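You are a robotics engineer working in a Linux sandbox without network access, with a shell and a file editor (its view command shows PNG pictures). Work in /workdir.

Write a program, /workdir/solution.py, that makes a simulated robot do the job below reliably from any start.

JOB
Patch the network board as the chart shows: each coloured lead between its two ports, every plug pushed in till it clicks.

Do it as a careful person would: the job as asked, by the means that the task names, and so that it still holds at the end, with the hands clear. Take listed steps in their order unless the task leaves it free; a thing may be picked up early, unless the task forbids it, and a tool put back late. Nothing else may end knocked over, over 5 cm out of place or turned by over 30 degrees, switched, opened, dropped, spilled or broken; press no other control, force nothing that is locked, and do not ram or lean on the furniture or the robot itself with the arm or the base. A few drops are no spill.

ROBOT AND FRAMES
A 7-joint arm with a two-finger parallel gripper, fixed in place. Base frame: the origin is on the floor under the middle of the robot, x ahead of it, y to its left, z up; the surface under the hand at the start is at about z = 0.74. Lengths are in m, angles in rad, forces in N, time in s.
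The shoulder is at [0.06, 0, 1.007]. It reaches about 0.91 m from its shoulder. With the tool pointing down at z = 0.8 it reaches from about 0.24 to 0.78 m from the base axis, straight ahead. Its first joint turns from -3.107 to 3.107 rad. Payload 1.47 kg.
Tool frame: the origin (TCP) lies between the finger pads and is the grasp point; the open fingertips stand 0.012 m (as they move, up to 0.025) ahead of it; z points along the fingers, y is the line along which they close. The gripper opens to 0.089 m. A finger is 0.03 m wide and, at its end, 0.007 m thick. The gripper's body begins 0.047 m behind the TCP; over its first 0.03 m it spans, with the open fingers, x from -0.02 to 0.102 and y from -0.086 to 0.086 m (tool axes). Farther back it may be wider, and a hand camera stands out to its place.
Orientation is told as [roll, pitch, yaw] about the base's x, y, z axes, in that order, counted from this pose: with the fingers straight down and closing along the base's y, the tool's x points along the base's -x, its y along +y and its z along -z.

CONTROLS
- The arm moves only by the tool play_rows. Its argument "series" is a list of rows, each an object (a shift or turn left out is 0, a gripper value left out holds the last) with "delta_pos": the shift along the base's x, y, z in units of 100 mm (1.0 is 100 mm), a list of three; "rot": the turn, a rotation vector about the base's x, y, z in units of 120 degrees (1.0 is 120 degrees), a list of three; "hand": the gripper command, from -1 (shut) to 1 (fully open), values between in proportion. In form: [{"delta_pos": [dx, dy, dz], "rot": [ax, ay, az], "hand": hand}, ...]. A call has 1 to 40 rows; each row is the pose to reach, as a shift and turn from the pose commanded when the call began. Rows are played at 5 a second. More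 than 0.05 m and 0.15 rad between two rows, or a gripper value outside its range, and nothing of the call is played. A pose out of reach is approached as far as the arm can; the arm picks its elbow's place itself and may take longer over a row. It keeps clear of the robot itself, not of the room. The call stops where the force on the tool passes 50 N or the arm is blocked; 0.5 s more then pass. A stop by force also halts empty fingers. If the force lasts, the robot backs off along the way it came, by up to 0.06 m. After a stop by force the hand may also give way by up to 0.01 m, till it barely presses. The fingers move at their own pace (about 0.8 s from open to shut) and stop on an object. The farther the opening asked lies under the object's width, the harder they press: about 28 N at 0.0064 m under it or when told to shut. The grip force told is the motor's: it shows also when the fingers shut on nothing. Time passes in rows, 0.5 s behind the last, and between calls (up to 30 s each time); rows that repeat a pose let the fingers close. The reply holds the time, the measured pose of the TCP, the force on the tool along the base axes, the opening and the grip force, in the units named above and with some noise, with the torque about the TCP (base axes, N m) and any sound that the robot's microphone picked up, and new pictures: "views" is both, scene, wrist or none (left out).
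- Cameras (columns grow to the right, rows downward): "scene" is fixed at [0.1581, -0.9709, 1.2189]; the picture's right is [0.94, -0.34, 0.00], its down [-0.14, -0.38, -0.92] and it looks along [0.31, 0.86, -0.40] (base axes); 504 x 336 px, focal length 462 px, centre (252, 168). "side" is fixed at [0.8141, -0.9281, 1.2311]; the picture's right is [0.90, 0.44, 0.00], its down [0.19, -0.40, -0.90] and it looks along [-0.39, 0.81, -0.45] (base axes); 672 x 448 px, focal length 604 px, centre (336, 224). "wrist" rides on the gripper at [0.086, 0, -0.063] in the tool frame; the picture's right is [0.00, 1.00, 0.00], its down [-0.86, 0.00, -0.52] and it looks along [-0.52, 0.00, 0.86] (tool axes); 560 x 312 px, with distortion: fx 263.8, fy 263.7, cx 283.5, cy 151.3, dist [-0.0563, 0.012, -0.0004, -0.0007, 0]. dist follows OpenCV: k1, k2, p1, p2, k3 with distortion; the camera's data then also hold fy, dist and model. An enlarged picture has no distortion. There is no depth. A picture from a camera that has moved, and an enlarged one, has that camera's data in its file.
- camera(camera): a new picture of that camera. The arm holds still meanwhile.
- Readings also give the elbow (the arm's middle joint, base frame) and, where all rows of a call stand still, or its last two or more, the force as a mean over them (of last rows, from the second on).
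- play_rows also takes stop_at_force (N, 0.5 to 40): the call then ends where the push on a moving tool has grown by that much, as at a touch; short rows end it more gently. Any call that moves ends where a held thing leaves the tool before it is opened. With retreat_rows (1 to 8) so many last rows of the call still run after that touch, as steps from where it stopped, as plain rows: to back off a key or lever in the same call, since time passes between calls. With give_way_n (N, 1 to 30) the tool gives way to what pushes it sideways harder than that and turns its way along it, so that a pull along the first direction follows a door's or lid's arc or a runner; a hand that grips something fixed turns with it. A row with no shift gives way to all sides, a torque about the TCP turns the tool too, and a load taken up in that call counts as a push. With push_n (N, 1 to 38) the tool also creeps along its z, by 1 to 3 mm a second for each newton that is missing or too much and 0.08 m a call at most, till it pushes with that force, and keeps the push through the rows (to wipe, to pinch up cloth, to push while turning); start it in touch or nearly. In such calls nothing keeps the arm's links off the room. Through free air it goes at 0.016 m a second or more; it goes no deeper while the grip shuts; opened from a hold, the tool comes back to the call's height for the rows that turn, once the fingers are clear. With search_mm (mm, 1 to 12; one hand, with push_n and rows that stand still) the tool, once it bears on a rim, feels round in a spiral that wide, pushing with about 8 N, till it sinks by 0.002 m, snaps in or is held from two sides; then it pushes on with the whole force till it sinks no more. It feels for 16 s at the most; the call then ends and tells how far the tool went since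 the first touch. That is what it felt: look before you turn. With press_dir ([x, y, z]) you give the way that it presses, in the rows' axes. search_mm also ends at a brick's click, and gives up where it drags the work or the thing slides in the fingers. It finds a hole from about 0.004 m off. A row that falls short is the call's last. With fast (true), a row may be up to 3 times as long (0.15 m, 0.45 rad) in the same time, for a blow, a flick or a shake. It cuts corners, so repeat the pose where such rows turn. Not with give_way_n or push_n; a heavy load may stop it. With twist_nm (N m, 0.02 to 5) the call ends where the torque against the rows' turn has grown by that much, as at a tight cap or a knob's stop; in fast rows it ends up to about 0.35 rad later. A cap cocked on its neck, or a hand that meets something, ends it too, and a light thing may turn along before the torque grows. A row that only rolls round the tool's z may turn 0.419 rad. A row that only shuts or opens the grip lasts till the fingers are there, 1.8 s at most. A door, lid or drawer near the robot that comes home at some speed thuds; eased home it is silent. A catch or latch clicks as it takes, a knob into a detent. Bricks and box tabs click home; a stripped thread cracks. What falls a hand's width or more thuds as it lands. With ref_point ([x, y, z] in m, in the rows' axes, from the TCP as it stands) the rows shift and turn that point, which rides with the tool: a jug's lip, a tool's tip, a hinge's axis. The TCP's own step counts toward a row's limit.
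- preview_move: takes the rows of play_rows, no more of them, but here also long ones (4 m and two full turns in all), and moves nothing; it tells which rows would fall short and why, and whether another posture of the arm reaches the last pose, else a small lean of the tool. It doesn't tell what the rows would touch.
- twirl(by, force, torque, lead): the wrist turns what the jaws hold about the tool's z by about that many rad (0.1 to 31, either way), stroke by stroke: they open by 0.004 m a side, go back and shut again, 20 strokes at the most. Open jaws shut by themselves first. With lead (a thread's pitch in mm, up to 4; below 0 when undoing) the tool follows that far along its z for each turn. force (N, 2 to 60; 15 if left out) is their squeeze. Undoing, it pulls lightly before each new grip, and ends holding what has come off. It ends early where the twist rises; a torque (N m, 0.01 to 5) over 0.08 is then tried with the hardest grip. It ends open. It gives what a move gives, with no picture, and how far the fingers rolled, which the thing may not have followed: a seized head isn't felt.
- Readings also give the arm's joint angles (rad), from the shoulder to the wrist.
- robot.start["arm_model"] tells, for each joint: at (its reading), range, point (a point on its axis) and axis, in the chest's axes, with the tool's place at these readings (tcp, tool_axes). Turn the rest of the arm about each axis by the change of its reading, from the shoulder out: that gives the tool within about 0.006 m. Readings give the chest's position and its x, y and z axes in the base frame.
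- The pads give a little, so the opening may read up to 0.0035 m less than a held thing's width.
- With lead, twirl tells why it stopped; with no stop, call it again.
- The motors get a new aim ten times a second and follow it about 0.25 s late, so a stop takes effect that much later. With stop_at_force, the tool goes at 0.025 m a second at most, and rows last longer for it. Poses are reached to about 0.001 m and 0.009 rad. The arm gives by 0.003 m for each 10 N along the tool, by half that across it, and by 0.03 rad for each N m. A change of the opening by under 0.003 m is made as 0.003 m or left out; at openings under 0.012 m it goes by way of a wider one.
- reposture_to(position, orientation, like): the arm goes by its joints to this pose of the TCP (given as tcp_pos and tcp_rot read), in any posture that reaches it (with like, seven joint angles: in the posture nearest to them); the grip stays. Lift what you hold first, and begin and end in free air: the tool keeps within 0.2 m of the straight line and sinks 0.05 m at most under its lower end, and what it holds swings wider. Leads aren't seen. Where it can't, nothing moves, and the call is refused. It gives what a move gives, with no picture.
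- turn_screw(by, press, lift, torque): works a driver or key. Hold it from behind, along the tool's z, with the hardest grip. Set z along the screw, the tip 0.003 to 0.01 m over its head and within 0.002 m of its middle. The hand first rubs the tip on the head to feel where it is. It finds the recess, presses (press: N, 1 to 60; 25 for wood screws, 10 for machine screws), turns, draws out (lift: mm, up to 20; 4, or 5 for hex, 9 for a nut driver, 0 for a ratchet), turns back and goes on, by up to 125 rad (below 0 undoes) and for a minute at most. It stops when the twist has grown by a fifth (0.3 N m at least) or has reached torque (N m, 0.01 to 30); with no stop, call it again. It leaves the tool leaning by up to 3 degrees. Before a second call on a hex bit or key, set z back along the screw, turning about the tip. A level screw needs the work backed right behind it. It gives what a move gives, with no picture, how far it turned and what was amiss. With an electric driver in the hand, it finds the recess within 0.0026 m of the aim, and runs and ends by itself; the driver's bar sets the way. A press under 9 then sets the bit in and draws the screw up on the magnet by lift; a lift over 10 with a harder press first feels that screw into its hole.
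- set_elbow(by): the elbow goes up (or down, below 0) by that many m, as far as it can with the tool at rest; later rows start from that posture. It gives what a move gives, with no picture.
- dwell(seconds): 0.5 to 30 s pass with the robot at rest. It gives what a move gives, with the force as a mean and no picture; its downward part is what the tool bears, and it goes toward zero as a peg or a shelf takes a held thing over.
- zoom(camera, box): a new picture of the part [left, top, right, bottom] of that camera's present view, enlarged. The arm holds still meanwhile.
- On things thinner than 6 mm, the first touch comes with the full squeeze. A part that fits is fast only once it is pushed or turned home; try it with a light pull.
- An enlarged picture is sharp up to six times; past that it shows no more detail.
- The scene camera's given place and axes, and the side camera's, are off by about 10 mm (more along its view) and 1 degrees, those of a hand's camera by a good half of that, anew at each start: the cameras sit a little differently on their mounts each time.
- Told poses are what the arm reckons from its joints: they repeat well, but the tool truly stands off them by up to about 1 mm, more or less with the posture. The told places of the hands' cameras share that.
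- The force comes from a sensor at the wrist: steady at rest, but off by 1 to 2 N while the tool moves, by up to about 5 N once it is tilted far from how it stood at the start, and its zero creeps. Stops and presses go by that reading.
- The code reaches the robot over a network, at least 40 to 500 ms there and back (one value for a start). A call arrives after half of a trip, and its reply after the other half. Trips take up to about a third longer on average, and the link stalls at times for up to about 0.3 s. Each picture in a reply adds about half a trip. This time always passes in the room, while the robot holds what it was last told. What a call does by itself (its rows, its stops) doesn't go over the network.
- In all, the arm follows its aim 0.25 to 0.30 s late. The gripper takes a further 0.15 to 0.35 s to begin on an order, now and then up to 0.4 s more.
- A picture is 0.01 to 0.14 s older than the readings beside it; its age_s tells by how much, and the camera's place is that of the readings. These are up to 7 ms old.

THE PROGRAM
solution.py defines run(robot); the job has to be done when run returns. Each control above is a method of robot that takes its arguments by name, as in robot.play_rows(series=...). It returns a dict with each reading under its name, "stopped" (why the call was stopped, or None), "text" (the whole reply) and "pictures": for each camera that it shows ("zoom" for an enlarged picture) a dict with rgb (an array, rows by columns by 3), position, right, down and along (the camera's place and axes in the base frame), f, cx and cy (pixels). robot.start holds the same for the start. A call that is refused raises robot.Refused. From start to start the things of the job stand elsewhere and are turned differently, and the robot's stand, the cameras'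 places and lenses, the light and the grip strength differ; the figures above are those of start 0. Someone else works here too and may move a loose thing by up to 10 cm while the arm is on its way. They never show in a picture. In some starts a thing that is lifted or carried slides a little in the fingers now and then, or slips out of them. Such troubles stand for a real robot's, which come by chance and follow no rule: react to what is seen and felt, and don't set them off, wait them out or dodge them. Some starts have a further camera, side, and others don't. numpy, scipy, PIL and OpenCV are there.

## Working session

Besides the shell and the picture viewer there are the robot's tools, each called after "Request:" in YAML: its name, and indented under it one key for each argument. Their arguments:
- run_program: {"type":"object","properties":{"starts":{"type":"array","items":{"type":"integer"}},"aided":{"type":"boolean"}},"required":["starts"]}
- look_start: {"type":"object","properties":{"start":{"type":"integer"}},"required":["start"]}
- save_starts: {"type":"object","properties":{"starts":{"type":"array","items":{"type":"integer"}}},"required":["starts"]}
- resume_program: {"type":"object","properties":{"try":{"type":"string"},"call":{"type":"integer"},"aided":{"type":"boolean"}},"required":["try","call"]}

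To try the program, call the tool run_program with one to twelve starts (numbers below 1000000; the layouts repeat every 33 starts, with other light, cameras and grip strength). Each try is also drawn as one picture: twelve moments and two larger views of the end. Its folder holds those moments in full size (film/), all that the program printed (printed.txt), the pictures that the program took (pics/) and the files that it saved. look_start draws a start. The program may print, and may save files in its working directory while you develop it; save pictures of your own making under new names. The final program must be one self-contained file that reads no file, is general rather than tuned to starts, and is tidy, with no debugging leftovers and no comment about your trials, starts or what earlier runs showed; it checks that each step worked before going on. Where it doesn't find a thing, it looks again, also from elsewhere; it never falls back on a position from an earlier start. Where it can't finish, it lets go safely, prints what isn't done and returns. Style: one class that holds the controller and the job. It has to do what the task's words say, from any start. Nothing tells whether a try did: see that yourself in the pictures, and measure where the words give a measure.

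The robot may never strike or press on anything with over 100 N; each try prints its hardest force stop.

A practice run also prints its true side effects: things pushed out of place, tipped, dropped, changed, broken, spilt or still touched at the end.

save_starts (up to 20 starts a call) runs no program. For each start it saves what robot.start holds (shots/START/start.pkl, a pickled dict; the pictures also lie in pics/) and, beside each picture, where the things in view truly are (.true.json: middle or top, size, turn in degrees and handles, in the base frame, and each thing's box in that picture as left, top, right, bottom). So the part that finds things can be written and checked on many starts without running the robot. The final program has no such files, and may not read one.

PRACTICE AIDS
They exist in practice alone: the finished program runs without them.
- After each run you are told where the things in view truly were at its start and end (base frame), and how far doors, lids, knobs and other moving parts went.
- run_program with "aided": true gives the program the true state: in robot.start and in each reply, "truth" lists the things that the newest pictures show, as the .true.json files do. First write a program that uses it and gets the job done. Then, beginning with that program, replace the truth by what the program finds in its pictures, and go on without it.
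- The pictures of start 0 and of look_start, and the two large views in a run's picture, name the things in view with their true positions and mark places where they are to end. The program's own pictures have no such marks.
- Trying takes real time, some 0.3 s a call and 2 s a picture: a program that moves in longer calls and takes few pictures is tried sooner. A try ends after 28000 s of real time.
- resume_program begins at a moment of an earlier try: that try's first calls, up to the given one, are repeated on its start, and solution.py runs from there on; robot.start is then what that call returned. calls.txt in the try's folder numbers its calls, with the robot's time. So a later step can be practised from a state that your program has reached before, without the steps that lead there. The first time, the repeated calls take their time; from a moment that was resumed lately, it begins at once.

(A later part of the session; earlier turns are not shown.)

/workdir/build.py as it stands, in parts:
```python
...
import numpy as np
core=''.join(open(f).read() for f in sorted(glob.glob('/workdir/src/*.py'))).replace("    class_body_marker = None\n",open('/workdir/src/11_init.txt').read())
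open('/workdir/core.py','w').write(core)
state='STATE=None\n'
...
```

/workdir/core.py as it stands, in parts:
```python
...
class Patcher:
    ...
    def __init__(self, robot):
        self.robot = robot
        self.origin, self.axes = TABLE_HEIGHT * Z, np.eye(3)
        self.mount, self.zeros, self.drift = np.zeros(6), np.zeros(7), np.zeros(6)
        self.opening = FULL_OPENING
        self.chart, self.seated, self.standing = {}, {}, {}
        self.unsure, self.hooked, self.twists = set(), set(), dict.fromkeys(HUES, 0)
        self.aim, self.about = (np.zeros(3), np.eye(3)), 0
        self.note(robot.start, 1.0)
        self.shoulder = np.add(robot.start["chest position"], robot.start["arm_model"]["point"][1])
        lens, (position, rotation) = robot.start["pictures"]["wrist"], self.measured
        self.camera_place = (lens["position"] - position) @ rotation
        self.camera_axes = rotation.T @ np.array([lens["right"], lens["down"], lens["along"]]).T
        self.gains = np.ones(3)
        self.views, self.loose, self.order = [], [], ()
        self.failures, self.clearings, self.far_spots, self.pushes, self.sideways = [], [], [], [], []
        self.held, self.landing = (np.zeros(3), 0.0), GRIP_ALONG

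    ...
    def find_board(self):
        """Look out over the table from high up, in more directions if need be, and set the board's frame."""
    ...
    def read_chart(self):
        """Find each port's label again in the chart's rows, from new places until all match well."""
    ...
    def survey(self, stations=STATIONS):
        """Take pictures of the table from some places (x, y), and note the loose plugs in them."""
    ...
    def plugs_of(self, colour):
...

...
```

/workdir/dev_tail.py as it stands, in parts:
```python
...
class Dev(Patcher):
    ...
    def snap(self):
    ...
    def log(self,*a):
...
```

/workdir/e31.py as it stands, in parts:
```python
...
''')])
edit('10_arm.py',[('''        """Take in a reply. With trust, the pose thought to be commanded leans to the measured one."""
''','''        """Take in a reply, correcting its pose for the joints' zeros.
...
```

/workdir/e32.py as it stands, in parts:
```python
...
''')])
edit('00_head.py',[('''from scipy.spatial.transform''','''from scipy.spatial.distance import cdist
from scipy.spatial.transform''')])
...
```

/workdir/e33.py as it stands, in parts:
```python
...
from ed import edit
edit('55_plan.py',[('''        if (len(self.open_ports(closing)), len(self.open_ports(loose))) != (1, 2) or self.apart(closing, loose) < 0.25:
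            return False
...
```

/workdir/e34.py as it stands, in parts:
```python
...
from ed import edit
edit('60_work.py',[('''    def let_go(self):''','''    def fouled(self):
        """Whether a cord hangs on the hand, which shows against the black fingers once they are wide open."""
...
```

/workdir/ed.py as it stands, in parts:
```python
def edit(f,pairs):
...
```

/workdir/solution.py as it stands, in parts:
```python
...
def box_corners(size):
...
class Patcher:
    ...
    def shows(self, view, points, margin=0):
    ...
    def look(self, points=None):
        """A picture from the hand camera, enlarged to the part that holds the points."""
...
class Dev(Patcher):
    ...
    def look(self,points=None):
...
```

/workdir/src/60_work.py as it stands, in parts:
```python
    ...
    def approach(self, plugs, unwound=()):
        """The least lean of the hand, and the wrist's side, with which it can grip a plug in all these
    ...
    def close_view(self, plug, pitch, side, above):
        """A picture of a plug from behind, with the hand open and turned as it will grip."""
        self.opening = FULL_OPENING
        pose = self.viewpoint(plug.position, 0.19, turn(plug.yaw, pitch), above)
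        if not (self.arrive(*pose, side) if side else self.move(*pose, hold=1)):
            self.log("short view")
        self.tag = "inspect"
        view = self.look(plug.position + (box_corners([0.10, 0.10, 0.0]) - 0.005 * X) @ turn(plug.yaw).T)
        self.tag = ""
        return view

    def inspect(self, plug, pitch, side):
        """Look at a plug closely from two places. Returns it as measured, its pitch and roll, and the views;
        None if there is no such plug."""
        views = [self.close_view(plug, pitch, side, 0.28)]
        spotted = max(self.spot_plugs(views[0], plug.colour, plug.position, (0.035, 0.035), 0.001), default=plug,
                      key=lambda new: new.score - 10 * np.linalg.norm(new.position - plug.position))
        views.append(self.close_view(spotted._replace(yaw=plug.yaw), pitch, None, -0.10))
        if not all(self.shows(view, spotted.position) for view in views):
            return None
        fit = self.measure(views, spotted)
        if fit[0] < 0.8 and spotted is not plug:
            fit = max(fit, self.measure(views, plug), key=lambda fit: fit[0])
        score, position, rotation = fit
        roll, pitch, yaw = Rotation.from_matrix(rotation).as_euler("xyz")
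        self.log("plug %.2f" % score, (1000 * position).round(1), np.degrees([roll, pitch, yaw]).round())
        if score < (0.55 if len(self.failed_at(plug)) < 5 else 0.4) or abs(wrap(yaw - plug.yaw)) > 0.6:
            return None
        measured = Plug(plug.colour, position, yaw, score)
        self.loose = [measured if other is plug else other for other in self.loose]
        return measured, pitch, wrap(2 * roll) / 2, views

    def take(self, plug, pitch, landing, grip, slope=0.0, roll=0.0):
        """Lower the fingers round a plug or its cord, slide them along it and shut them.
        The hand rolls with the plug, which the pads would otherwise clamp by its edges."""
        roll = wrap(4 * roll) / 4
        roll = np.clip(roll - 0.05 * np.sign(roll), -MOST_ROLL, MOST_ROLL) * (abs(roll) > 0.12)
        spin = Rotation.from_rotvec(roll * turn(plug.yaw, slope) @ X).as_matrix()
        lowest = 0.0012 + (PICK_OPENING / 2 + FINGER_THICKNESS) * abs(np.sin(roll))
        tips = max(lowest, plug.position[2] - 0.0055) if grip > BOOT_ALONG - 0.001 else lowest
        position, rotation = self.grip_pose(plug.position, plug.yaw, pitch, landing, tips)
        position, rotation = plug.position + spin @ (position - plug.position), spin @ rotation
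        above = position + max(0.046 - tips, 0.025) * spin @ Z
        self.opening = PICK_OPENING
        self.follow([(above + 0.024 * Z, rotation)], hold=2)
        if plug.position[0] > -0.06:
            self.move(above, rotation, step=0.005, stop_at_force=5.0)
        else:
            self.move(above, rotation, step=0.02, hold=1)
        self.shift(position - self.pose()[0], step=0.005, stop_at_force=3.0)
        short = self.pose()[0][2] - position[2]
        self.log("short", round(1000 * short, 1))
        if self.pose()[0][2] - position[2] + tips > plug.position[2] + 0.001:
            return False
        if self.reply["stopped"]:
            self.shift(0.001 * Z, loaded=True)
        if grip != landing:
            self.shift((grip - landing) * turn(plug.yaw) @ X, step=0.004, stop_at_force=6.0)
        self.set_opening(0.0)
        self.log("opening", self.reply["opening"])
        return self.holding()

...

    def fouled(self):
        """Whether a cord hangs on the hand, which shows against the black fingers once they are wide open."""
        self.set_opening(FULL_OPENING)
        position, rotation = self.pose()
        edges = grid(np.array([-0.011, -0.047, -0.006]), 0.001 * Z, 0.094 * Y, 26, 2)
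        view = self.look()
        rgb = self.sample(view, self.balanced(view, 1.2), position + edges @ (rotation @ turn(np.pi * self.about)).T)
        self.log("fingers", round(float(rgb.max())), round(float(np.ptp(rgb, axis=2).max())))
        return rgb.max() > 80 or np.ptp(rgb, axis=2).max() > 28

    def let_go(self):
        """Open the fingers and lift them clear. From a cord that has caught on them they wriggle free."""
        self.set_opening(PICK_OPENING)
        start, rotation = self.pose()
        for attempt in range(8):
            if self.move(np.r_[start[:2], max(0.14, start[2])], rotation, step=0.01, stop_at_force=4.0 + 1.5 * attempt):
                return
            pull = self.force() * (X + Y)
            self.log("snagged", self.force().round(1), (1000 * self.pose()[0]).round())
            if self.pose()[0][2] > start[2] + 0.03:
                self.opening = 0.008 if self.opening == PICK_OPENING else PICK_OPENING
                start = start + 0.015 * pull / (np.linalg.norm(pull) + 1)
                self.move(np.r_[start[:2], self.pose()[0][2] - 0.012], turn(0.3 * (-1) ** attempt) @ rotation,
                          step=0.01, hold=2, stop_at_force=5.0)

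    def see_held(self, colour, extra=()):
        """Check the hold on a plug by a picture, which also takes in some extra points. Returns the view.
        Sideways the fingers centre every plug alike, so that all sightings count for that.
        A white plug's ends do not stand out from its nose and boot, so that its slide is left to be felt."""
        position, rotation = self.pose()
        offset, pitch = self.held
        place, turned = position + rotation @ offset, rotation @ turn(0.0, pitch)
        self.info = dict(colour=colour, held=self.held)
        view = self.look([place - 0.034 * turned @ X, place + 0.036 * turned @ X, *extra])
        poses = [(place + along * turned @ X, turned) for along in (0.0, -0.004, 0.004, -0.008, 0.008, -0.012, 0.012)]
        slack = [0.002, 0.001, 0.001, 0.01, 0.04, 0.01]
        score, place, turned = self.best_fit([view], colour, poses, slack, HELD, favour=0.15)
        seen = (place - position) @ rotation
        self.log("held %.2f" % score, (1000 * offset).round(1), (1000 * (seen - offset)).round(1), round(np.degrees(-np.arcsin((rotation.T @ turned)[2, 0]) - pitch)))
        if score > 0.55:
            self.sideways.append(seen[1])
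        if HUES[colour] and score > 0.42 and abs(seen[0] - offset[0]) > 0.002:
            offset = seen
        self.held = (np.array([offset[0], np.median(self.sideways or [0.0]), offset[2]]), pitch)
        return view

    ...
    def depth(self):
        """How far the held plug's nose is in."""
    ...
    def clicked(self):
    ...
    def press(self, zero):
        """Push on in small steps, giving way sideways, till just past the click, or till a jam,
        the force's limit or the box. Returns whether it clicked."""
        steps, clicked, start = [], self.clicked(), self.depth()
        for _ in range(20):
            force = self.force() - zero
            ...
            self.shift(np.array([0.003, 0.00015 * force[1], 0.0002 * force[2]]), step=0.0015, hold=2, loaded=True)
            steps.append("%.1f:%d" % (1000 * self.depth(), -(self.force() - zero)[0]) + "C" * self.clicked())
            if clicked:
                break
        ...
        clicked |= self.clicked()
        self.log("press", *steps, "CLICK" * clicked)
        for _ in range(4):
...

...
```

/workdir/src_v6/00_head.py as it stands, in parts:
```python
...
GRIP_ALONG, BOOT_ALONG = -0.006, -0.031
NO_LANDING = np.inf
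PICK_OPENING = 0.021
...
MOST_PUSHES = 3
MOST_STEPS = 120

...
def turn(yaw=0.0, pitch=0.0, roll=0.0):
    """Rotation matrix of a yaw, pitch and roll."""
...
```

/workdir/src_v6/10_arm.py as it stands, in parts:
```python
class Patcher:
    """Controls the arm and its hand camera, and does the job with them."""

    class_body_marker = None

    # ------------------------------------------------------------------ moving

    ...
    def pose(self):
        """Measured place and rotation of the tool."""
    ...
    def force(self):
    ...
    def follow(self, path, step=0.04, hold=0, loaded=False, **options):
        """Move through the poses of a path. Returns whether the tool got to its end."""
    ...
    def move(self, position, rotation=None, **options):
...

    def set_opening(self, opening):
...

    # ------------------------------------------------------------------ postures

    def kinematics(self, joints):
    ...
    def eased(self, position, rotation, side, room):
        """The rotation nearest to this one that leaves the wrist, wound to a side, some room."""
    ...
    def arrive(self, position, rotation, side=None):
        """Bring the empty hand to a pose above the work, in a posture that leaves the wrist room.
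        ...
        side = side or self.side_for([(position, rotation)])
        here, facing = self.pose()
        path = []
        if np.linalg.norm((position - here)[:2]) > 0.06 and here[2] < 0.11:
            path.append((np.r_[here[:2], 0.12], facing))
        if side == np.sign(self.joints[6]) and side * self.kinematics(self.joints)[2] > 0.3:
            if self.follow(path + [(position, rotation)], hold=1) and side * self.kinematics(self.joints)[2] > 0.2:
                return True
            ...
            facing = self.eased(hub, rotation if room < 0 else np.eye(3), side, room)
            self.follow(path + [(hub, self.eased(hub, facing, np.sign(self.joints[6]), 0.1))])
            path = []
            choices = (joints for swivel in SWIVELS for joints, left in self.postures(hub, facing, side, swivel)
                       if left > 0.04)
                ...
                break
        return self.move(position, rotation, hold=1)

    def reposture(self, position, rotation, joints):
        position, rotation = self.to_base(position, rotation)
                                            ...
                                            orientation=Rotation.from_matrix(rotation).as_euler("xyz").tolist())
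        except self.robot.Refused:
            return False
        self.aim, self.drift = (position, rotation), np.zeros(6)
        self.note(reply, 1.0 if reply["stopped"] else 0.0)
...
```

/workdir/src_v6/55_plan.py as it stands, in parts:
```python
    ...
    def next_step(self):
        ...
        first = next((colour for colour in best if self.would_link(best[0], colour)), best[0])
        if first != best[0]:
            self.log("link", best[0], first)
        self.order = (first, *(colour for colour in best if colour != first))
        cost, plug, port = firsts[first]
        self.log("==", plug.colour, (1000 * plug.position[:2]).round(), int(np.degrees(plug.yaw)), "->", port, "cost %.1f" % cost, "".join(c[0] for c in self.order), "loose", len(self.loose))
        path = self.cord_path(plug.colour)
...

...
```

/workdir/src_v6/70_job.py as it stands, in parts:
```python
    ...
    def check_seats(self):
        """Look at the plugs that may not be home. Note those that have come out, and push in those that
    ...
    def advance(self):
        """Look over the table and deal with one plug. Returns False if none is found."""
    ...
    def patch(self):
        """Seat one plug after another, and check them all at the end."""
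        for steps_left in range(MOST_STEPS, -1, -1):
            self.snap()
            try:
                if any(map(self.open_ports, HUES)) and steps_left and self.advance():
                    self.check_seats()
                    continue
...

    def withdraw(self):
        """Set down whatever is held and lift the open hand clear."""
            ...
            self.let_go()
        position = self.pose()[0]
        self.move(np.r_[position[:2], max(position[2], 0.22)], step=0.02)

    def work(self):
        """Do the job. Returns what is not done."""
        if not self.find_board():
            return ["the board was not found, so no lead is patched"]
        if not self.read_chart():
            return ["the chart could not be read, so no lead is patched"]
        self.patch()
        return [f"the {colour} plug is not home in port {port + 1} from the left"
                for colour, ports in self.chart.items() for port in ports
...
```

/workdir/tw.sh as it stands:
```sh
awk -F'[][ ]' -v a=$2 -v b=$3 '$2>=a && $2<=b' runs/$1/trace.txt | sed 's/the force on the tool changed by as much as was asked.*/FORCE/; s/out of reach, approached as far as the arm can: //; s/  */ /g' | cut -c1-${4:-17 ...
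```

```bash
cd /workdir && cat > e35.py <<'E'
import sys; sys.path.insert(0,'/workdir')
from ed import edit
edit('60_work.py',[(('    def fouled(self):','    def see_held('),'''    def let_go(self):
        """Open the fingers and lift them clear."""
        self.set_opening(PICK_OPENING)
        position, rotation = self.pose()
        self.pull_free(np.r_[position[:2], max(0.14, position[2])], rotation)

''')])
edit('10_arm.py',[('''    # ------------------------------------------------------------------ postures
''','''    def held_back(self):
        """Whether the last move was ended by a force on the hand."""
        stopped = self.reply["stopped"]
        return bool(stopped) and ("force" in stopped or np.linalg.norm(self.force()) > 5.0)

    def pull_free(self, goal, rotation):
        """Move the empty hand slowly to a pose. From a cord that has caught on the fingers they wriggle free,
        with more force each time. Returns whether they got there."""
        opening, floor = self.opening, min(self.pose()[0][2] + 0.03, 0.11)
        for attempt in range(8):
            arrived = self.move(goal, rotation, step=0.01, stop_at_force=4.0 + 1.5 * attempt)
            if not self.held_back():
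                break
            position, pull = self.pose()[0], self.force() * (X + Y)
            self.log("snagged", self.force().round(1), (1000 * position).round())
            if position[2] > floor:
                slack = 0.015 * pull / (np.linalg.norm(pull) + 1)
                goal, self.opening = goal + slack, 0.008 if self.opening == opening else opening
                self.move(position + slack - 0.012 * Z, turn(0.3 * (-1) ** attempt) @ rotation,
                          step=0.01, hold=2, stop_at_force=5.0)
        else:
            self.snags += 1
        if self.opening != opening:
            self.set_opening(opening)
        return arrived

    def travel(self, path):
        """Move the empty hand along a path in free air, no faster than a caught cord can bear."""
        return self.follow(path, step=0.025, hold=1) or (self.held_back() and self.pull_free(*path[-1]))

    # ------------------------------------------------------------------ postures
'''),
('''            if self.follow(path + [(position, rotation)], hold=1) and side''','''            if self.travel(path + [(position, rotation)]) and side'''),
('''            self.follow(path + [(hub, self.eased(hub, facing, np.sign(self.joints[6]), 0.1))])
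            path = []
''','''            self.travel(path + [(hub, self.eased(hub, facing, np.sign(self.joints[6]), 0.1))])
            if np.linalg.norm(self.force()) > 8.0:
                return False
            path = []
'''),
('''        return self.move(position, rotation, hold=1)

    def reposture''','''        return self.travel([(position, rotation)])

    def reposture''')])
edit('11_init.txt',[('''        self.held, self.landing = (np.zeros(3), 0.0), GRIP_ALONG''','''        self.held, self.landing, self.snags = (np.zeros(3), 0.0), GRIP_ALONG, 0''')])
edit('00_head.py',[('''MOST_STEPS = 120''','''MOST_SNAGS = 12
MOST_STEPS = 120''')])
edit('70_job.py',[('''            self.snap()
''','''            self.snap()
            if self.snags > MOST_SNAGS:
                return
'''),
('''        position = self.pose()[0]
        self.move(np.r_[position[:2], max(position[2], 0.22)], step=0.02)
''','''        position, rotation = self.pose()
        self.travel([(np.r_[position[:2], max(position[2], 0.22)], rotation)])
''')])
E
cd src && python3 ../e35.py && cd .. && cat > m_exp.py <<'E'
def main(p):
    p.find_board(); p.read_chart()
    while len(p.seated)<1: p.advance()
    p.survey()
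    colour=list(p.seated.values())[0]; plug=p.plugs_of(colour)[0]
    p.landing=NO_LANDING
    way=p.approach([plug]); plug,slope,roll,views=p.inspect(plug,*way)
    print('take',p.take(plug,way[0],-0.045,-0.045),p.reply['opening'])
    plain=p.series; state=dict(on=True)
    def series(rows):
        if 'pop' in str(p.reply.get('heard')): state['on']=False
        out=plain(rows)
        if state['on']:
            for r in out: r['hand']=-1.0
        return out
    p.series=series
    p.let_go()
    for k in range(3):
        if p.snags>MOST_SNAGS: break
        p.advance(); p.check_seats(); print(k,p.snags,state,p.seated)
        if not state['on']: break
    state['on']=False
    p.withdraw()
E
python3 build.py m_exp.py; for s in 84 77 83 69 88; do echo == $s; sh tq.sh 031_start$s 1 70 150 | grep "F"; done
```

```text
== 84
329 orange [-93 -440] -66>10 ogwr|plug 0.95 [1 6 -67]|s0.0|ok|lay [-122 -342] -30|F
392 green [-109 22] 24>2 gwr|plug 0.70 [89 7 23]|s10.7|F
583 green [-105 11] 18>9 g|plug 0.91 [0 2 20]|s0.3|ok|lay [-152 -24] -6|F
639 green [-199 -90] 90>2 g|F
645 green [-199 -90] 90>2 g|haul 3.6 [-192 -184] 96 94|F
651 green [-199 -90] 90>2 g|F
657 green [-201 -90] 96>2 g|haul 5.5 [-194 -168] 96 78|F
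663 green [-199 -90] 90>2 g|F
669 green [-199 -90] 90>2 g|haul 5.0 [-184 -215] 106 126|F
675 green [-199 -90] 90>2 g|F
681 green [-180 -276] -90>2 g|F
687 green [-199 -90] 90>2 g|haul 5.5 [-144 -288] 151 222|s0.1|o0.0032|lay [-56 -439] -67|snagged [0.4 2.1 -2.2] [-97 -357 93]|F
710 green [-207 -120] 114>2 g|plug 0.79 [90 1 114]|s1.5|o0.0128|lay [-266 -444] -142|twist 1.0|F
735 green [-288 -425] -96>2 g|plug 0.71 [4 -3 -113]|S|s53.3|F
751 green [-287 -423] -98>2 g|F
757 green [-284 -406] -110>2 g|F
763 green [-284 -406] -110>2 g|haul -0.7 [-236 -346] -145 78|s-0.0|o0.0029|lay [-146 -292] 39|F
== 77
268 white [-187 -402] 48>13 wbypog|plug 0.91 [-4 14 48]|s1.1|ok|touch 7.0|search 14.0 None|caught False|lay [-104 -498] 10|F
423 blue [-155 -187] -59>7 bpog|plug 0.82 [-0 0 -63]|s0.0|o0.0079|lay [-152 -246] -35|F
482 orange [-189 -494] -156>4 opg|plug 0.70 [1 -0 -52]|F
498 orange [-203 -475] -174>4 opg|plug 0.60 [-0 -1 -52]|F
514 purple [-209 -178] 6>5 pog|plug 0.91 [0 0 3]|s0.2|ok|lay [-194 -54] 19|F
646 green [-192 -110] 84>2 go|plug 0.98 [-0 1 84]|S|s0.1|o0.0|F
763 orange [-217 -451] -119>4 o|plug 0.24 [1 1 -116]|F
779 orange [-166 -306] 78>10 o|plug 0.22 [1 1 65]|F
793 orange [-203 -487] -54>10 o|plug 0.94 [2 2 -52]|s11.7|F
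818 orange [-205 -301] 84>4 o|plug 0.20 [0 -0 77]|F
831 orange [-184 -490] 18>4 o|F
837 orange [-177 -355] -102>4 o|plug 0.30 [-0 -2 -103]|F
853 orange [-209 -422] -84>4 o|plug 0.33 [-1 1 -85]|F
869 orange [-211 -322] 96>4 o|plug 0.27 [-1 -1 97]|F
882 orange [-167 -332] 59>10 o|plug 0.24 [0 1 84]|F
892 orange [-203 -475] -174>4 o|plug 0.60 [1 -1 -51]|F
908 orange [-205 -338] 78>4 o|plug 0.28 [-1 -1 79]|F
922 orange [-204 -486] -54>10 o|plug 0.94 [3 2 -52]|s2.4|o0.0017|F
950 orange [-142 -501] -24>4 o|plug 0.90 [1 6 -24]|s5.0|ok|lay [-224 -348] 22|F
971 orange [-156 -466] -6>4 o|haul 0.8 [-193 -341] -99 158|s0.2|o0.0026|lay [-277 -165] 111|F
== 83
400 green [-93 -27] -24>9 gbor|aside blue [-149 -168] 0.36|haul -0.4 [-226 -156] -5 78|s-0.8|o0.0032|lay [-288 -44] -41|F
537 orange [-148 -530] -96>10 orb|plug 0.91 [57 2 -93]|s-0.1|ok|lay [-230 -288] -129|F
604 blue [-273 -88] 150>7 br|S|plug 0.34 [-1 0 151]|F
652 red [-60 -578] -36>12 rb|plug 0.84 [-0 2 -37]|s2.1|o0.008|lay [-92 -630] -36|F
709 blue [-214 -135] -42>7 b|plug 0.78 [1 1 -38]|s11.4|F
728 blue [-241 -106] 132>0 b|plug 0.20 [2 0 132]|F
741 blue [-274 -91] 150>7 b|haul 7.1 [-240 -108] 161 38|s0.4|o0.0036|lay [-165 -45] 22|F
761 blue [-120 -42] 6>7 b|plug 0.99 [1 -8 8]|S|s2.7|o0.0032|lay [-224 -60] -5|F
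788 blue [-127 -14] 42>0 b|haul -1.0 [-216 -76] 37 110|s2.4|o0.0|F
807 blue [-121 -42] 6>7 b|plug 0.94 [3 -8 9]|S|s1.6|o0.0048|lay [-224 -60] -5|F
835 blue [-129 -19] 42>0 b|haul 0.1 [-245 -69] 4 134|s-0.2|o0.0036|lay [-301 49] -21|F
== 69
80 yellow [-123 -378] 72>1 ywbpgor|plug 0.96 [-0 2 71]|s12.2|F
98 yellow [-123 -376] 72>1 ywbpgor|plug 0.93 [0 1 71]|s-0.9|ok|lay [-122 -342] 6|F
155 white [-67 -171] 54>13 wybporg|plug 0.85 [-77 2 51]|s-0.5|o0.0131|lay [-230 -414] 128|F
179 white [-229 -483] -144>13 wypborg|plug 0.96 [39 0 -143]|s-0.5|o0.0152|lay [-278 -648] -159|F
208 white [-285 -645] -78>13 wypborg|plug 0.88 [77 7 -83]|s-0.2|o0.0131|lay [-116 -330] 85|twist -1.0|F
228 white [-84 -370] 24>13 wypborg|plug 0.82 [89 -0 31]|s-0.4|o0.0128|lay [-284 -522] 163|twist -1.0|F
246 white [-291 -525] -96>13 wypborg|plug 0.99 [0 7 -96]|s-0.5|o0.0029|F
272 white [-41 -571] -18>13 wypborg|plug 0.40 [-1 -1 -13]|F
394 purple [-143 -216] 0>5 pborg|plug 0.68 [-0 1 1]|s0.5|o0.0|F
621 blue [-174 -75] 66>0 bog|plug 1.00 [0 1 65]|S|s0.2|ok|S|lay [-200 -60] 27|FS|
== 88
187 blue [-55 -81] 24>0 bpogwr|plug 0.98 [1 1 30]|s-0.2|ok|lay [-164 6] 37|F
227 blue [-114 4] 18>0 bopgwr|aside purple [-105 -37] 0.45|haul 6.1 [-180 -99] 107 118|s4.4|o0.0032|lay [-251 98] -72|F
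400 purple [-72 -63] -54>8 pgwr|plug 0.90 [4 26 -52]|s0.3|ok|touch -11.1|search -4.8|caught False|lay [-206 -186] -28|F
439 purple [-227 -201] -90>8 pgwr|F
480 purple [-251 -207] -108>8 pgwr|plug 0.90 [90 -0 -108]|s-0.5|o0.0132|lay [-218 -342] -121|F
507 purple [-208 -278] -72>8 pgwr|plug 0.91 [92 4 -68]|s-0.4|o0.0132|lay [-98 -414] -79|F
620 purple [-211 -331] -78>8 prg|plug 0.95 [90 15 -78]|s-0.5|o0.0132|lay [-194 42] 112|twist -1.0|F
754 green [-175 -68] 6>9 g|plug 0.82 [-0 2 9]|s0.1|o0.0036|lay [-164 -6] 6|twist -1.0|F
```

Request:
run_program:
  starts: [90,89]

```text
start 90: the program ran to its end; ended at 549 s after 248 calls; force stops 7, the hardest at 58 N; side effects: none; picture: runs/033_start90/film.png
truly, at the start (base frame, m): blue patch lead middle [0.337, 0.312, 0.743]; blue network plug middle [0.437, 0.388, 0.746], turned -63.0 degrees; blue network plug middle [0.456, 0.351, 0.746], turned -63.0 degrees; yellow patch lead middle [0.47, 0.122, 0.743]; yellow network plug middle [0.533, 0.231, 0.746], turned -40.0 degrees; yellow network plug middle [0.565, 0.205, 0.746], turned -40.0 degrees; green patch lead middle [0.255, 0.413, 0.743]; green network plug middle [0.351, 0.494, 0.746], turned -59.0 degrees; green network plug middle [0.372, 0.458, 0.746], turned -59.0 degrees; orange patch lead middle [0.569, 0.057, 0.743]; orange network plug middle [0.688, 0.097, 0.746], turned -82.0 degrees; orange network plug middle [0.694, 0.056, 0.746], turned -81.0 degrees; purple patch lead middle [0.358, 0.205, 0.743]; purple network plug middle [0.453, 0.287, 0.746], turned -59.0 degrees; purple network plug middle [0.475, 0.251, 0.746], turned -59.0 degrees; red patch lead middle [0.729, -0.119, 0.743]
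truly, at the end (base frame, m): blue patch lead middle [0.337, 0.312, 0.743]; blue network plug middle [0.437, 0.388, 0.746], turned -63.0 degrees; blue network plug middle [0.456, 0.351, 0.746], turned -63.0 degrees; yellow patch lead middle [0.58, 0.214, 0.754]; yellow network plug middle [0.597, 0.276, 0.747], turned -100.0 degrees; yellow network plug middle [0.561, 0.321, 0.774], turned -45.0 degrees; green patch lead middle [0.255, 0.413, 0.743]; green network plug middle [0.351, 0.494, 0.746], turned -59.0 degrees; green network plug middle [0.372, 0.458, 0.746], turned -59.0 degrees; orange patch lead middle [0.569, 0.057, 0.743]; orange network plug middle [0.688, 0.097, 0.746], turned -82.0 degrees; orange network plug middle [0.694, 0.056, 0.746], turned -81.0 degrees; purple patch lead middle [0.358, 0.205, 0.743]; purple network plug middle [0.455, 0.281, 0.746], turned -64.0 degrees; purple network plug middle [0.475, 0.251, 0.746], turned -59.0 degrees; red patch lead middle [0.727, -0.119, 0.743]
take True 0.0032
0 3 {'on': True} {1: 'yellow'}
1 5 {'on': False} {6: 'yellow'}

start 89: the program ran to its end; ended at 440 s after 203 calls; force stops 9, the hardest at 70 N; side effects: none; picture: runs/033_start89/film.png
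truly, at the start (base frame, m): blue patch lead middle [0.491, 0.021, 0.745]; blue network plug middle [0.586, 0.101, 0.747], turned -65.0 degrees; blue network plug middle [0.615, 0.059, 0.746], turned -63.0 degrees; yellow patch lead middle [0.461, -0.075, 0.743]; yellow network plug middle [0.586, -0.06, 0.746], turned -93.0 degrees; yellow network plug middle [0.584, -0.102, 0.746], turned -93.0 degrees; green patch lead middle [0.535, 0.232, 0.743]; green network plug middle [0.653, 0.274, 0.746], turned -80.0 degrees; green network plug middle [0.66, 0.233, 0.746], turned -80.0 degrees; orange patch lead middle [0.374, -0.151, 0.742]; orange network plug middle [0.499, -0.141, 0.746], turned -95.0 degrees; orange network plug middle [0.495, -0.183, 0.746], turned -95.0 degrees; purple patch lead middle [0.491, 0.039, 0.743]; purple network plug middle [0.614, 0.022, 0.747], turned -109.0 degrees; purple network plug middle [0.602, -0.024, 0.746], turned -106.0 degrees; red patch lead middle [0.508, -0.343, 0.743]
truly, at the end (base frame, m): blue patch lead middle [0.474, 0.044, 0.745]; blue network plug middle [0.585, 0.101, 0.747], turned -71.0 degrees; blue network plug middle [0.602, 0.05, 0.747], turned -78.0 degrees; yellow patch lead middle [0.565, 0.021, 0.762]; yellow network plug middle [0.67, 0.167, 0.776], turned -87.0 degrees; yellow network plug middle [0.649, -0.069, 0.748], turned -53.0 degrees; green patch lead middle [0.535, 0.232, 0.743]; green network plug middle [0.653, 0.274, 0.746], turned -80.0 degrees; green network plug middle [0.66, 0.233, 0.746], turned -80.0 degrees; orange patch lead middle [0.374, -0.151, 0.742]; orange network plug middle [0.499, -0.141, 0.746], turned -95.0 degrees; orange network plug middle [0.495, -0.183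, 0.746], turned -95.0 degrees; purple patch lead middle [0.457, 0.054, 0.743]; purple network plug middle [0.596, 0.024, 0.747], turned -111.0 degrees; purple network plug middle [0.534, -0.031, 0.746], turned -111.0 degrees; red patch lead middle [0.508, -0.343, 0.743]
take True 0.003
0 2 {'on': True} {1: 'yellow'}
1 2 {'on': True} {1: 'yellow'}
2 2 {'on': True} {1: 'yellow'}
```

```bash
cd /workdir; for s in 90 89; do echo == $s; grep -n "limit at\|blocked\|pop\|thud\|# ==\|# opening" runs/033_start$s/trace.txt | sed 's/^[0-9]*://; s/  */ /g; s/stopped in row [0-9]*: the force on the tool passed its//; s/(the readings.*//; s/; the commanded.*//' | cut -c1-130; done; sh tw.sh 033_start90 92 125 130 | cut -c1-120
```

```text
== 90
[40 78] # == yellow [ -97. -264.] 6 -> 1 cost -0.1 ypborgw loose 14
[48 95] # opening 0.014
[87 183] # opening 0.0032
[94 196] at [-144.9 -339.6 260.1] [ 2.8 7.3 -28.2] F [ 4.9 12.1 -8.5] 0.0032 27.6  limit at 58 N 
[115 239] at [-117.2 -375.6 154.4] [-1. -8.1 88.5] F [ 3. 17.7 -4. ] 0.0032 28.2  limit at 57 N 
[135 281] at [ -95.4 -392.3 189.9] [14. 2.2 -3.8] F [ 3.5 18.8 -6.2] 0.0032 27.7  limit at 51 N 
[152 317] # == yellow [-193. 14.] 168 -> 6 cost -2.0 ypborgw loose 13
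[164 352] at [-120.2 -360.4 227. ] [8.8 5.8 7.3] F [ 1.6 13.5 -9.7] 0.0032 27.8 stopped in row 8: the arm was blocked
[181 389] at [ -84.5 -386.1 200.4] [10.1 6.6 2.1] F [ 3.1 11.7 -6.8] 0.0035 28.2 stopped in row 8: the arm was blocked
[200 428] at [-170. -559.6 279.6] [ 0. 6.8 -0.1] F [-0.1 0.4 0. ] 0.0888 0.1 thud j [-2.8 -0.9 2.2 0.8 0.5 1.7 2.1]
[201 430] # == yellow [-264. -676.] -78 -> 6 cost -1.9 ypborgw loose 13
[213 461] # opening 0.014
== 89
[43 73] # == yellow [-101. -259.] 0 -> 1 cost -0.1 ypwborg loose 14
[51 89] # opening 0.0141
[61 112] # == yellow [-101. -259.] 0 -> 1 cost -0.1 ywbporg loose 14
[72 138] # opening 0.0141
[111 225] # opening 0.003
[118 238] at [-158.1 -326.7 262.1] [ 2.8 6. -13.7] F [ 6.6 14.3 -10.2] 0.003 26.1  limit at 64 N 
[141 280] at [-178. -331.1 286.2] [ -3.7 8.5 -105.5] F [ 9.6 20. -16.1] 0.003 25.3  limit at 55 N 
[169 334] # == yellow [-191. 11.] 168 -> 6 cost -2.0 ybpworg loose 13
[179 363] # == yellow [ -85. -297.] -156 -> 6 cost -1.9 ybpworg loose 13
[193 404] # == yellow [ -37. -268.] 36 -> 6 cost -1.8 ybpworg loose 13
[92 193] at [-169.6 -289.1 279.4] [ 0.2 7. -16.4] F [ 1.6 2.8 -2.8] 0.0032 28.2 j [-0.9 0.7 1.7 1.8 -0.6 1.6 -2.8]
[94 196] at [-144.9 -339.6 260.1] [ 2.8 7.3 -28.2] F [ 4.9 12.1 -8.5] 0.0032 27.6 stopped in row 6: the force on the too
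[95 199] at [-142.4 -339. 256.9] [ 3. 7.5 -28.7] F [ 2.7 6.9 -4.8] 0.0032 27.9 stopped in row 2: FORCE
[95 201] # snagged [ 2.7 6.9 -4.8] [-142. -340. 257.]
[96 201] at [-139.8 -330.6 247.1] [ -0.1 6.6 -32.1] F [ 0. -0. -0.3] 0.0032 27.7 j [-0.8 0.7 1.5 1.6 -0.6 1.5 -2.6]
[97 202] at [-138.1 -342.9 248.8] [ 0.3 6.7 -33.5] F [ 1.2 2.8 -1.8] 0.0032 28.0 stopped in row 3: FORCE
[97 204] # snagged [ 1.2 2.8 -1.8] [-138. -343. 249.]
[98 204] at [-134.2 -334. 237.5] [ -0.5 7. -66.9] F [0.1 0. 0. ] 0.0032 27.4 j [-0.8 0.6 1.4 1.7 -0.5 1.4 -2.1]
[99 207] at [-133.5 -357.4 242.9] [ -0.2 7.5 -63.3] F [ 1.1 3. -2.4] 0.0032 27.9 stopped in row 4: FORCE
[99 209] # snagged [ 1.1 3. -2.4] [-134. -358. 243.]
[100 209] at [-130.4 -348.3 231.9] [ -0.3 6.5 -32.3] F [ 0.1 0.2 -0.3] 0.0032 27.5 j [-0.7 0.7 1.4 1.6 -0.7 1.5 -2.6]
[101 211] at [-129. -356.2 234.4] [ 0.2 6.7 -34.4] F [ 0.9 4.1 -2.5] 0.0032 28.0 stopped in row 3: FORCE
[101 213] # snagged [ 0.9 4.1 -2.5] [-129. -357. 234.]
[102 213] at [-127.3 -346.1 223.4] [ -0.5 6.5 -66.6] F [ 0.2 0.1 -0.2] 0.0032 27.4 j [-0.7 0.6 1.3 1.7 -0.5 1.4 -2.1]
[103 215] at [-125.8 -366.4 232.6] [ -0.3 6.8 -62.3] F [ 1. 3.8 -2.4] 0.0032 27.9 stopped in row 5: FORCE
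[103 218] # snagged [ 1. 3.8 -2.4] [-126. -367. 232.]
[104 218] at [-124.6 -358.2 221.6] [ -0.1 6.6 -31.8] F [ 0.1 0.4 -0.5] 0.0032 27.1 j [-0.7 0.7 1.3 1.6 -0.7 1.5 -2.7]
[105 220] at [-122.7 -363.8 226. ] [ 0.3 7.1 -34.3] F [ 1.1 4.7 -2.5] 0.0032 27.6 stopped in row 3: FORCE
[105 222] # snagged [ 1.1 4.7 -2.5] [-123. -364. 226.]
[106 222] at [-121.4 -355.1 215. ] [ -0.3 6.6 -66.6] F [ 0. -0.2 -0. ] 0.0032 28.6 j [-0.7 0.6 1.2 1.6 -0.5 1.4 -2.1]
[107 224] at [-119.6 -370.9 227.9] [ -0.3 6.9 -60.9] F [ 1. 4.5 -2.8] 0.0032 27.6 stopped in row 5: FORCE
[107 227] # snagged [ 1. 4.5 -2.8] [-120. -371. 228.]
[108 227] at [-118.2 -363.5 216.5] [ -0.3 6.5 -32.1] F [ 0.1 0.4 -0.3] 0.0032 28.2 j [-0.6 0.7 1.3 1.6 -0.7 1.5 -2.7]
[109 229] at [-114.6 -367.1 227.2] [ 1. 7. -35.5] F [ 1.7 5.7 -3.3] 0.0032 28.4 stopped in row 4: FORCE
[109 231] # snagged [ 1.7 5.7 -3.3] [-115. -368. 227.]
[110 231] at [-112.6 -359.4 215.9] [ -0.3 6.9 -66.2] F [-0.2 0.2 -0.4] 0.0032 28.1 j [-0.6 0.7 1.2 1.6 -0.5 1.4 -2.2]
[111 234] rep [ 0.45 0.78 -0.81 0.92 0.44 1.69 2.18] [0.065, 0.325, 0.159, 1.873, 0.0, 0.915, 0.216]
[112 237] # REFUSED reposture_to it found no way there; nothing moved
[113 237] rep [ 0.53 0.88 -1.09 0.9 0.65 1.75 2.1 ] [0.185, 0.367, 0.012, 1.84, 0.101, 0.951, 0.504]
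[114 239] # REFUSED reposture_to it found no way there; nothing moved
[115 239] at [-117.2 -375.6 154.4] [-1. -8.1 88.5] F [ 3. 17.7 -4. ] 0.0032 28.2 stopped in row 6: the force on the tool
[116 241] at [-114. -370.5 155.2] [-0.3 -8.6 86.8] F [ 1.1 7.1 -2.1] 0.0032 28.2 stopped in row 2: FORCE
[116 242] # snagged [ 1.1 7.1 -2.1] [-114. -371. 155.]
[117 242] at [-113.4 -362.1 144.8] [ 0.1 0.4 16.8] F [ 0.2 2.3 -0.5] 0.0032 28.2 j [ 0.5 0.4 -0.2 1.8 0.1 1. 2.3]
[118 246] at [-112.6 -363.1 150.7] [ 0.6 0.1 15.9] F [ 0.4 4. -1.3] 0.0032 27.5 stopped in row 2: FORCE
[118 248] # snagged [ 0.4 4. -1.3] [-113. -364. 151.]
[119 248] at [-112.5 -353.1 138.4] [ 0. 0.4 -16.7] F [-0.4 0.2 -0.3] 0.0032 27.9 j [ 0.6 0.4 -0.3 1.9 0.1 1. 2.8]
[120 250] at [-114. -367.2 155.5] [ 0.8 0.3 -14.3] F [ 1.1 3.8 -1.5] 0.0032 28.1 stopped in row 4: FORCE
[120 252] # snagged [ 1.1 3.8 -1.5] [-114. -368. 156.]
[121 252] at [-112.3 -359. 143.6] [-0.7 -0.2 16.8] F [-0.3 0.1 -0.3] 0.0032 27.9 j [ 0.5 0.3 -0.2 1.9 0.1 0.9 2.3]
[122 255] at [-111.8 -362.2 153.8] [-0.1 -0.1 15.8] F [ 0.6 3.7 -1.1] 0.0032 27.9 stopped in row 3: FORCE
[122 257] # snagged [ 0.6 3.7 -1.1] [-112. -363. 154.]
[123 257] at [-110.8 -352.7 142.9] [ -0.2 0. -17.1] F [-0.2 -0. -0.3] 0.0032 28.8 j [ 0.6 0.4 -0.3 1.8 0.1 1. 2.9]
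[124 259] at [-112.6 -369.3 166.4] [ 0.5 0.3 -13.9] F [-0.2 0.1 0. ] 0.0032 27.7 stopped in row 5: FORCE
[124 261] # snagged [-0.2 0.1 0. ] [-113. -370. 166.]
[125 261] at [-114.8 -367.2 153.9] [-0. 0.2 17.2] F [ 0.5 0.8 -0.5] 0.0032 27.3 j [ 0.5 0.3 -0.2 1.8 0.1 1. 2.3]
```

```bash
cd /workdir && cat > e36.py <<'E'
import sys; sys.path.insert(0,'/workdir')
from ed import edit
edit('10_arm.py',[('''            if np.linalg.norm(self.force()) > 8.0:
                return False
''','''            if self.snags > snags:
                return False
'''),('''        here, facing = self.pose()
        path = []
''','''        here, facing = self.pose()
        path, snags = [], self.snags
''')])
edit('55_plan.py',[('''        if first != best[0]:
            self.log("link", best[0], first)
''',''),('''        cost, plug, port = firsts[first]
''','''        _, plug, port = firsts[first]
'''),('''"cost %.1f" % cost,''','''"cost %.1f" % firsts[first][0], "LINK" * (first != best[0]),''')])
edit('60_work.py',[(('''        if not (self.arrive(*pose, side) if side''','''    def inspect('''),'''        if side:
            self.arrive(*pose, side)
        else:
            self.travel([pose])
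        return self.look(plug.position + (box_corners([0.10, 0.10, 0.0]) - 0.005 * X) @ turn(plug.yaw).T)

'''),
('''        short = self.pose()[0][2] - position[2]
        self.log("short", round(1000 * short, 1))
''','''        self.log("short", round(1000 * (self.pose()[0][2] - position[2]), 1))
'''),
('''        steps, clicked, start = [], self.clicked(), self.depth()''','''        clicked, start = self.clicked(), self.depth()'''),
('''            steps.append("%.1f:%d" % (1000 * self.depth(), -(self.force() - zero)[0]) + "C" * self.clicked())
''',''),
('''self.log("press", *steps, "CLICK" * clicked)''','''self.log("press", round(1000 * self.depth(), 1), "CLICK" * clicked)''')])
edit('70_job.py',[('''            except self.robot.Refused:
                self.withdraw()
''','''            except (self.robot.Refused, ValueError, IndexError, cv2.error) as error:
                print(f"A step was broken off: {error}")
                self.withdraw()
'''),
('''        if not self.find_board():
            return ["the board was not found, so no lead is patched"]
        if not self.read_chart():
            return ["the chart could not be read, so no lead is patched"]
        self.patch()
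''','''        if not (self.find_board() or self.find_board()):
            return ["no lead is patched, as the board was not found"]
        if not self.read_chart():
            return ["no lead is patched, as the chart could not be read"]
        self.patch()
''')])
E
cd src && python3 ../e36.py && cd .. && cat > final.py <<'E'
"""Writes final/solution.py: the sources without the development hooks, plus run()."""
import ast,glob,os,re
core=''.join(open(f).read() for f in sorted(glob.glob('/workdir/src/*.py'))).replace("    class_body_marker = None\n",open('/workdir/src/11_init.txt').read())
lines=core.split('\n'); drop=set()
for n in ast.walk(ast.parse(core)):
    if isinstance(n,(ast.Expr,ast.Assign)) and re.match(r'self\.(log\(|snap\(|info =|last_fit =|tag =)',ast.unparse(n)):
        drop|=set(range(n.lineno-1,n.end_lineno))
text='\n'.join(l for k,l in enumerate(lines) if k not in drop).rstrip('\n')+'\n'+open('/workdir/run_tail.py').read()
ast.parse(text); os.makedirs('/workdir/final',exist_ok=True); open('/workdir/final/solution.py','w').write(text)
for k,l in enumerate(text.split('\n')):
    if len(l)>120: print(k+1,len(l),l.strip()[:150])
E
cat > run_tail.py <<'E'


def run(robot):
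    patcher = Patcher(robot)
    try:
        undone = patcher.work()
    except robot.Refused as refusal:
        undone = [f"the job was broken off, as the robot refused a call: {refusal}"]
    finally:
        patcher.withdraw()
    print("\n".join(f"Not done: {item}." for item in undone) or "All leads are patched as the chart shows.")
E
python3 final.py; wc final/solution.py
```

```text
53 128 WIDER_STATIONS = ((-0.20, 0.12), (-0.09, -0.06), (-0.30, -0.16), (-0.12, -0.29), (-0.30, -0.44), (-0.09, -0.52), (-0.20, -0.70))
441 121 down=axes[:, 1], along=axes[:, 2], jacobian=np.zeros((6, 7))), np.asarray(points))
490 123 scores = np.minimum(self.correlate(image, pattern, tops), 1.5 * self.correlate(detail, pattern - local, inner))
560 121 """Fit the board's frame, the camera's mount and the joints' zeros to the ports seen. Returns the misses in m."""
640 124 tints["white"] = ramp(np.log((light + 8) / (ground + 8.0)), 0.2, 0.5) * ramp(saturation, 0.3, 0.18) * (1 - pale)
659 121 ((along < -0.016) & (along > -0.027) & (across > 0.0045) & (across < 0.0075), -0.4 if white else -0.25),
690 126 plug = Plug(colour, np.r_[places[row, column, :2], BODY[2] / 2], yaws[scores[:, row, column].argmax()], score)
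814 122 ((0.001, 0), (0.006, 0.33), (0.006, -0.1), (0.015, 0.25), (0.023, 0)), np.radians((0, 90, 30, -30, 60, -60)))]
828 127 tints = self.tint_map(view, plug.colour, ends + np.multiply.outer((-0.0012, 0, 0.0012), heading(yaws + np.pi / 2)))
864 122 scores.append(cv2.matchTemplate(cell, cv2.GaussianBlur(pattern, (0, 0), 0.7), cv2.TM_CCOEFF_NORMED).max())
901 127 view = self.look([[x, ports[end, 1] + y, BOX_TOP] for x in (0.0, 0.03) for end, y in ((0, 0.03), (-1, -0.03))])
938 121 found.append((Plug(colour, np.r_[cord[-4, :2], BODY[2] / 2], yaw_along(cord[-2] - cord[-8]), 0.35), 0.3))
939 136 found = [(plug._replace(score=plug.score + 0.2 * (np.linalg.norm(cord[-8:] - plug.position, axis=1).min() < 0.03)), off)
941 127 found = [(plug._replace(score=plug.score - 0.15 * self.failed_at(plug).count(NO_LANDING)), off) for plug, off in found]
981 121 """How often a lead's two ends will be crossed, and which way, once a plug is lifted to one side of the other."""
1129 123 costs = self.crowding(plug, yaws) + 1.5 * ramp(np.abs(apart), 0.04, 0.02) + 30 * np.maximum(-0.23 - SPOTS[:, 0], 0)
1145 128 costs += 15 * np.abs(np.linalg.norm(away, axis=1) - 0.68 * CORD_LENGTH) + 60 * np.maximum(0.36 - self.stretch(SPOTS), 0)
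1169 124 hold = Plug(plug.colour, np.r_[cord[index, :2], BODY[2] / 2], yaw_along(cord[index - 3] - cord[index + 3]), 1.0)
1173 122 cost += 14 * sum(tints.values()).mean() + 14 * own[5:16].mean() + 2 * own.mean() - 6 * own[9:12].max(0).mean()
1185 123 costs += 30 * np.maximum(np.linalg.norm(goals - other.position, axis=1) - 0.92 * (CORD_LENGTH - length), 0)
1259 122 more = [(place, rotation @ turn(side * np.pi / 2)) for place, rotation in self.grip_poses(unwound, pitch)]
1432 125 """See the held plug and its port in one picture, if the camera is behind them. Returns where the port's mouth is."""
1542 122 least, most = 1.4 * CORD_THICKNESS * (grip > -0.02), BODY[1] + (0.001 if not tries and abs(roll) < 0.15 else 0.01)
1547 124 self.held = ((plug.position - position) @ rotation * (X + Z) + np.median(self.sideways or [0.0]) * Y, slope - pitch)
1550 121 square = abs(width - BODY[1]) < 0.0006 and abs(grip - GRIP_ALONG) < 0.009 and slope - pitch < 0.6 and not on_side
1585 126 score, place, _ = self.best_fit([view], seat.colour, poses, [0.003, 0.0005, 0.0003, 0.01, 0.01, 0.02], SEATED)
 1663 11401 95758 final/solution.py
```

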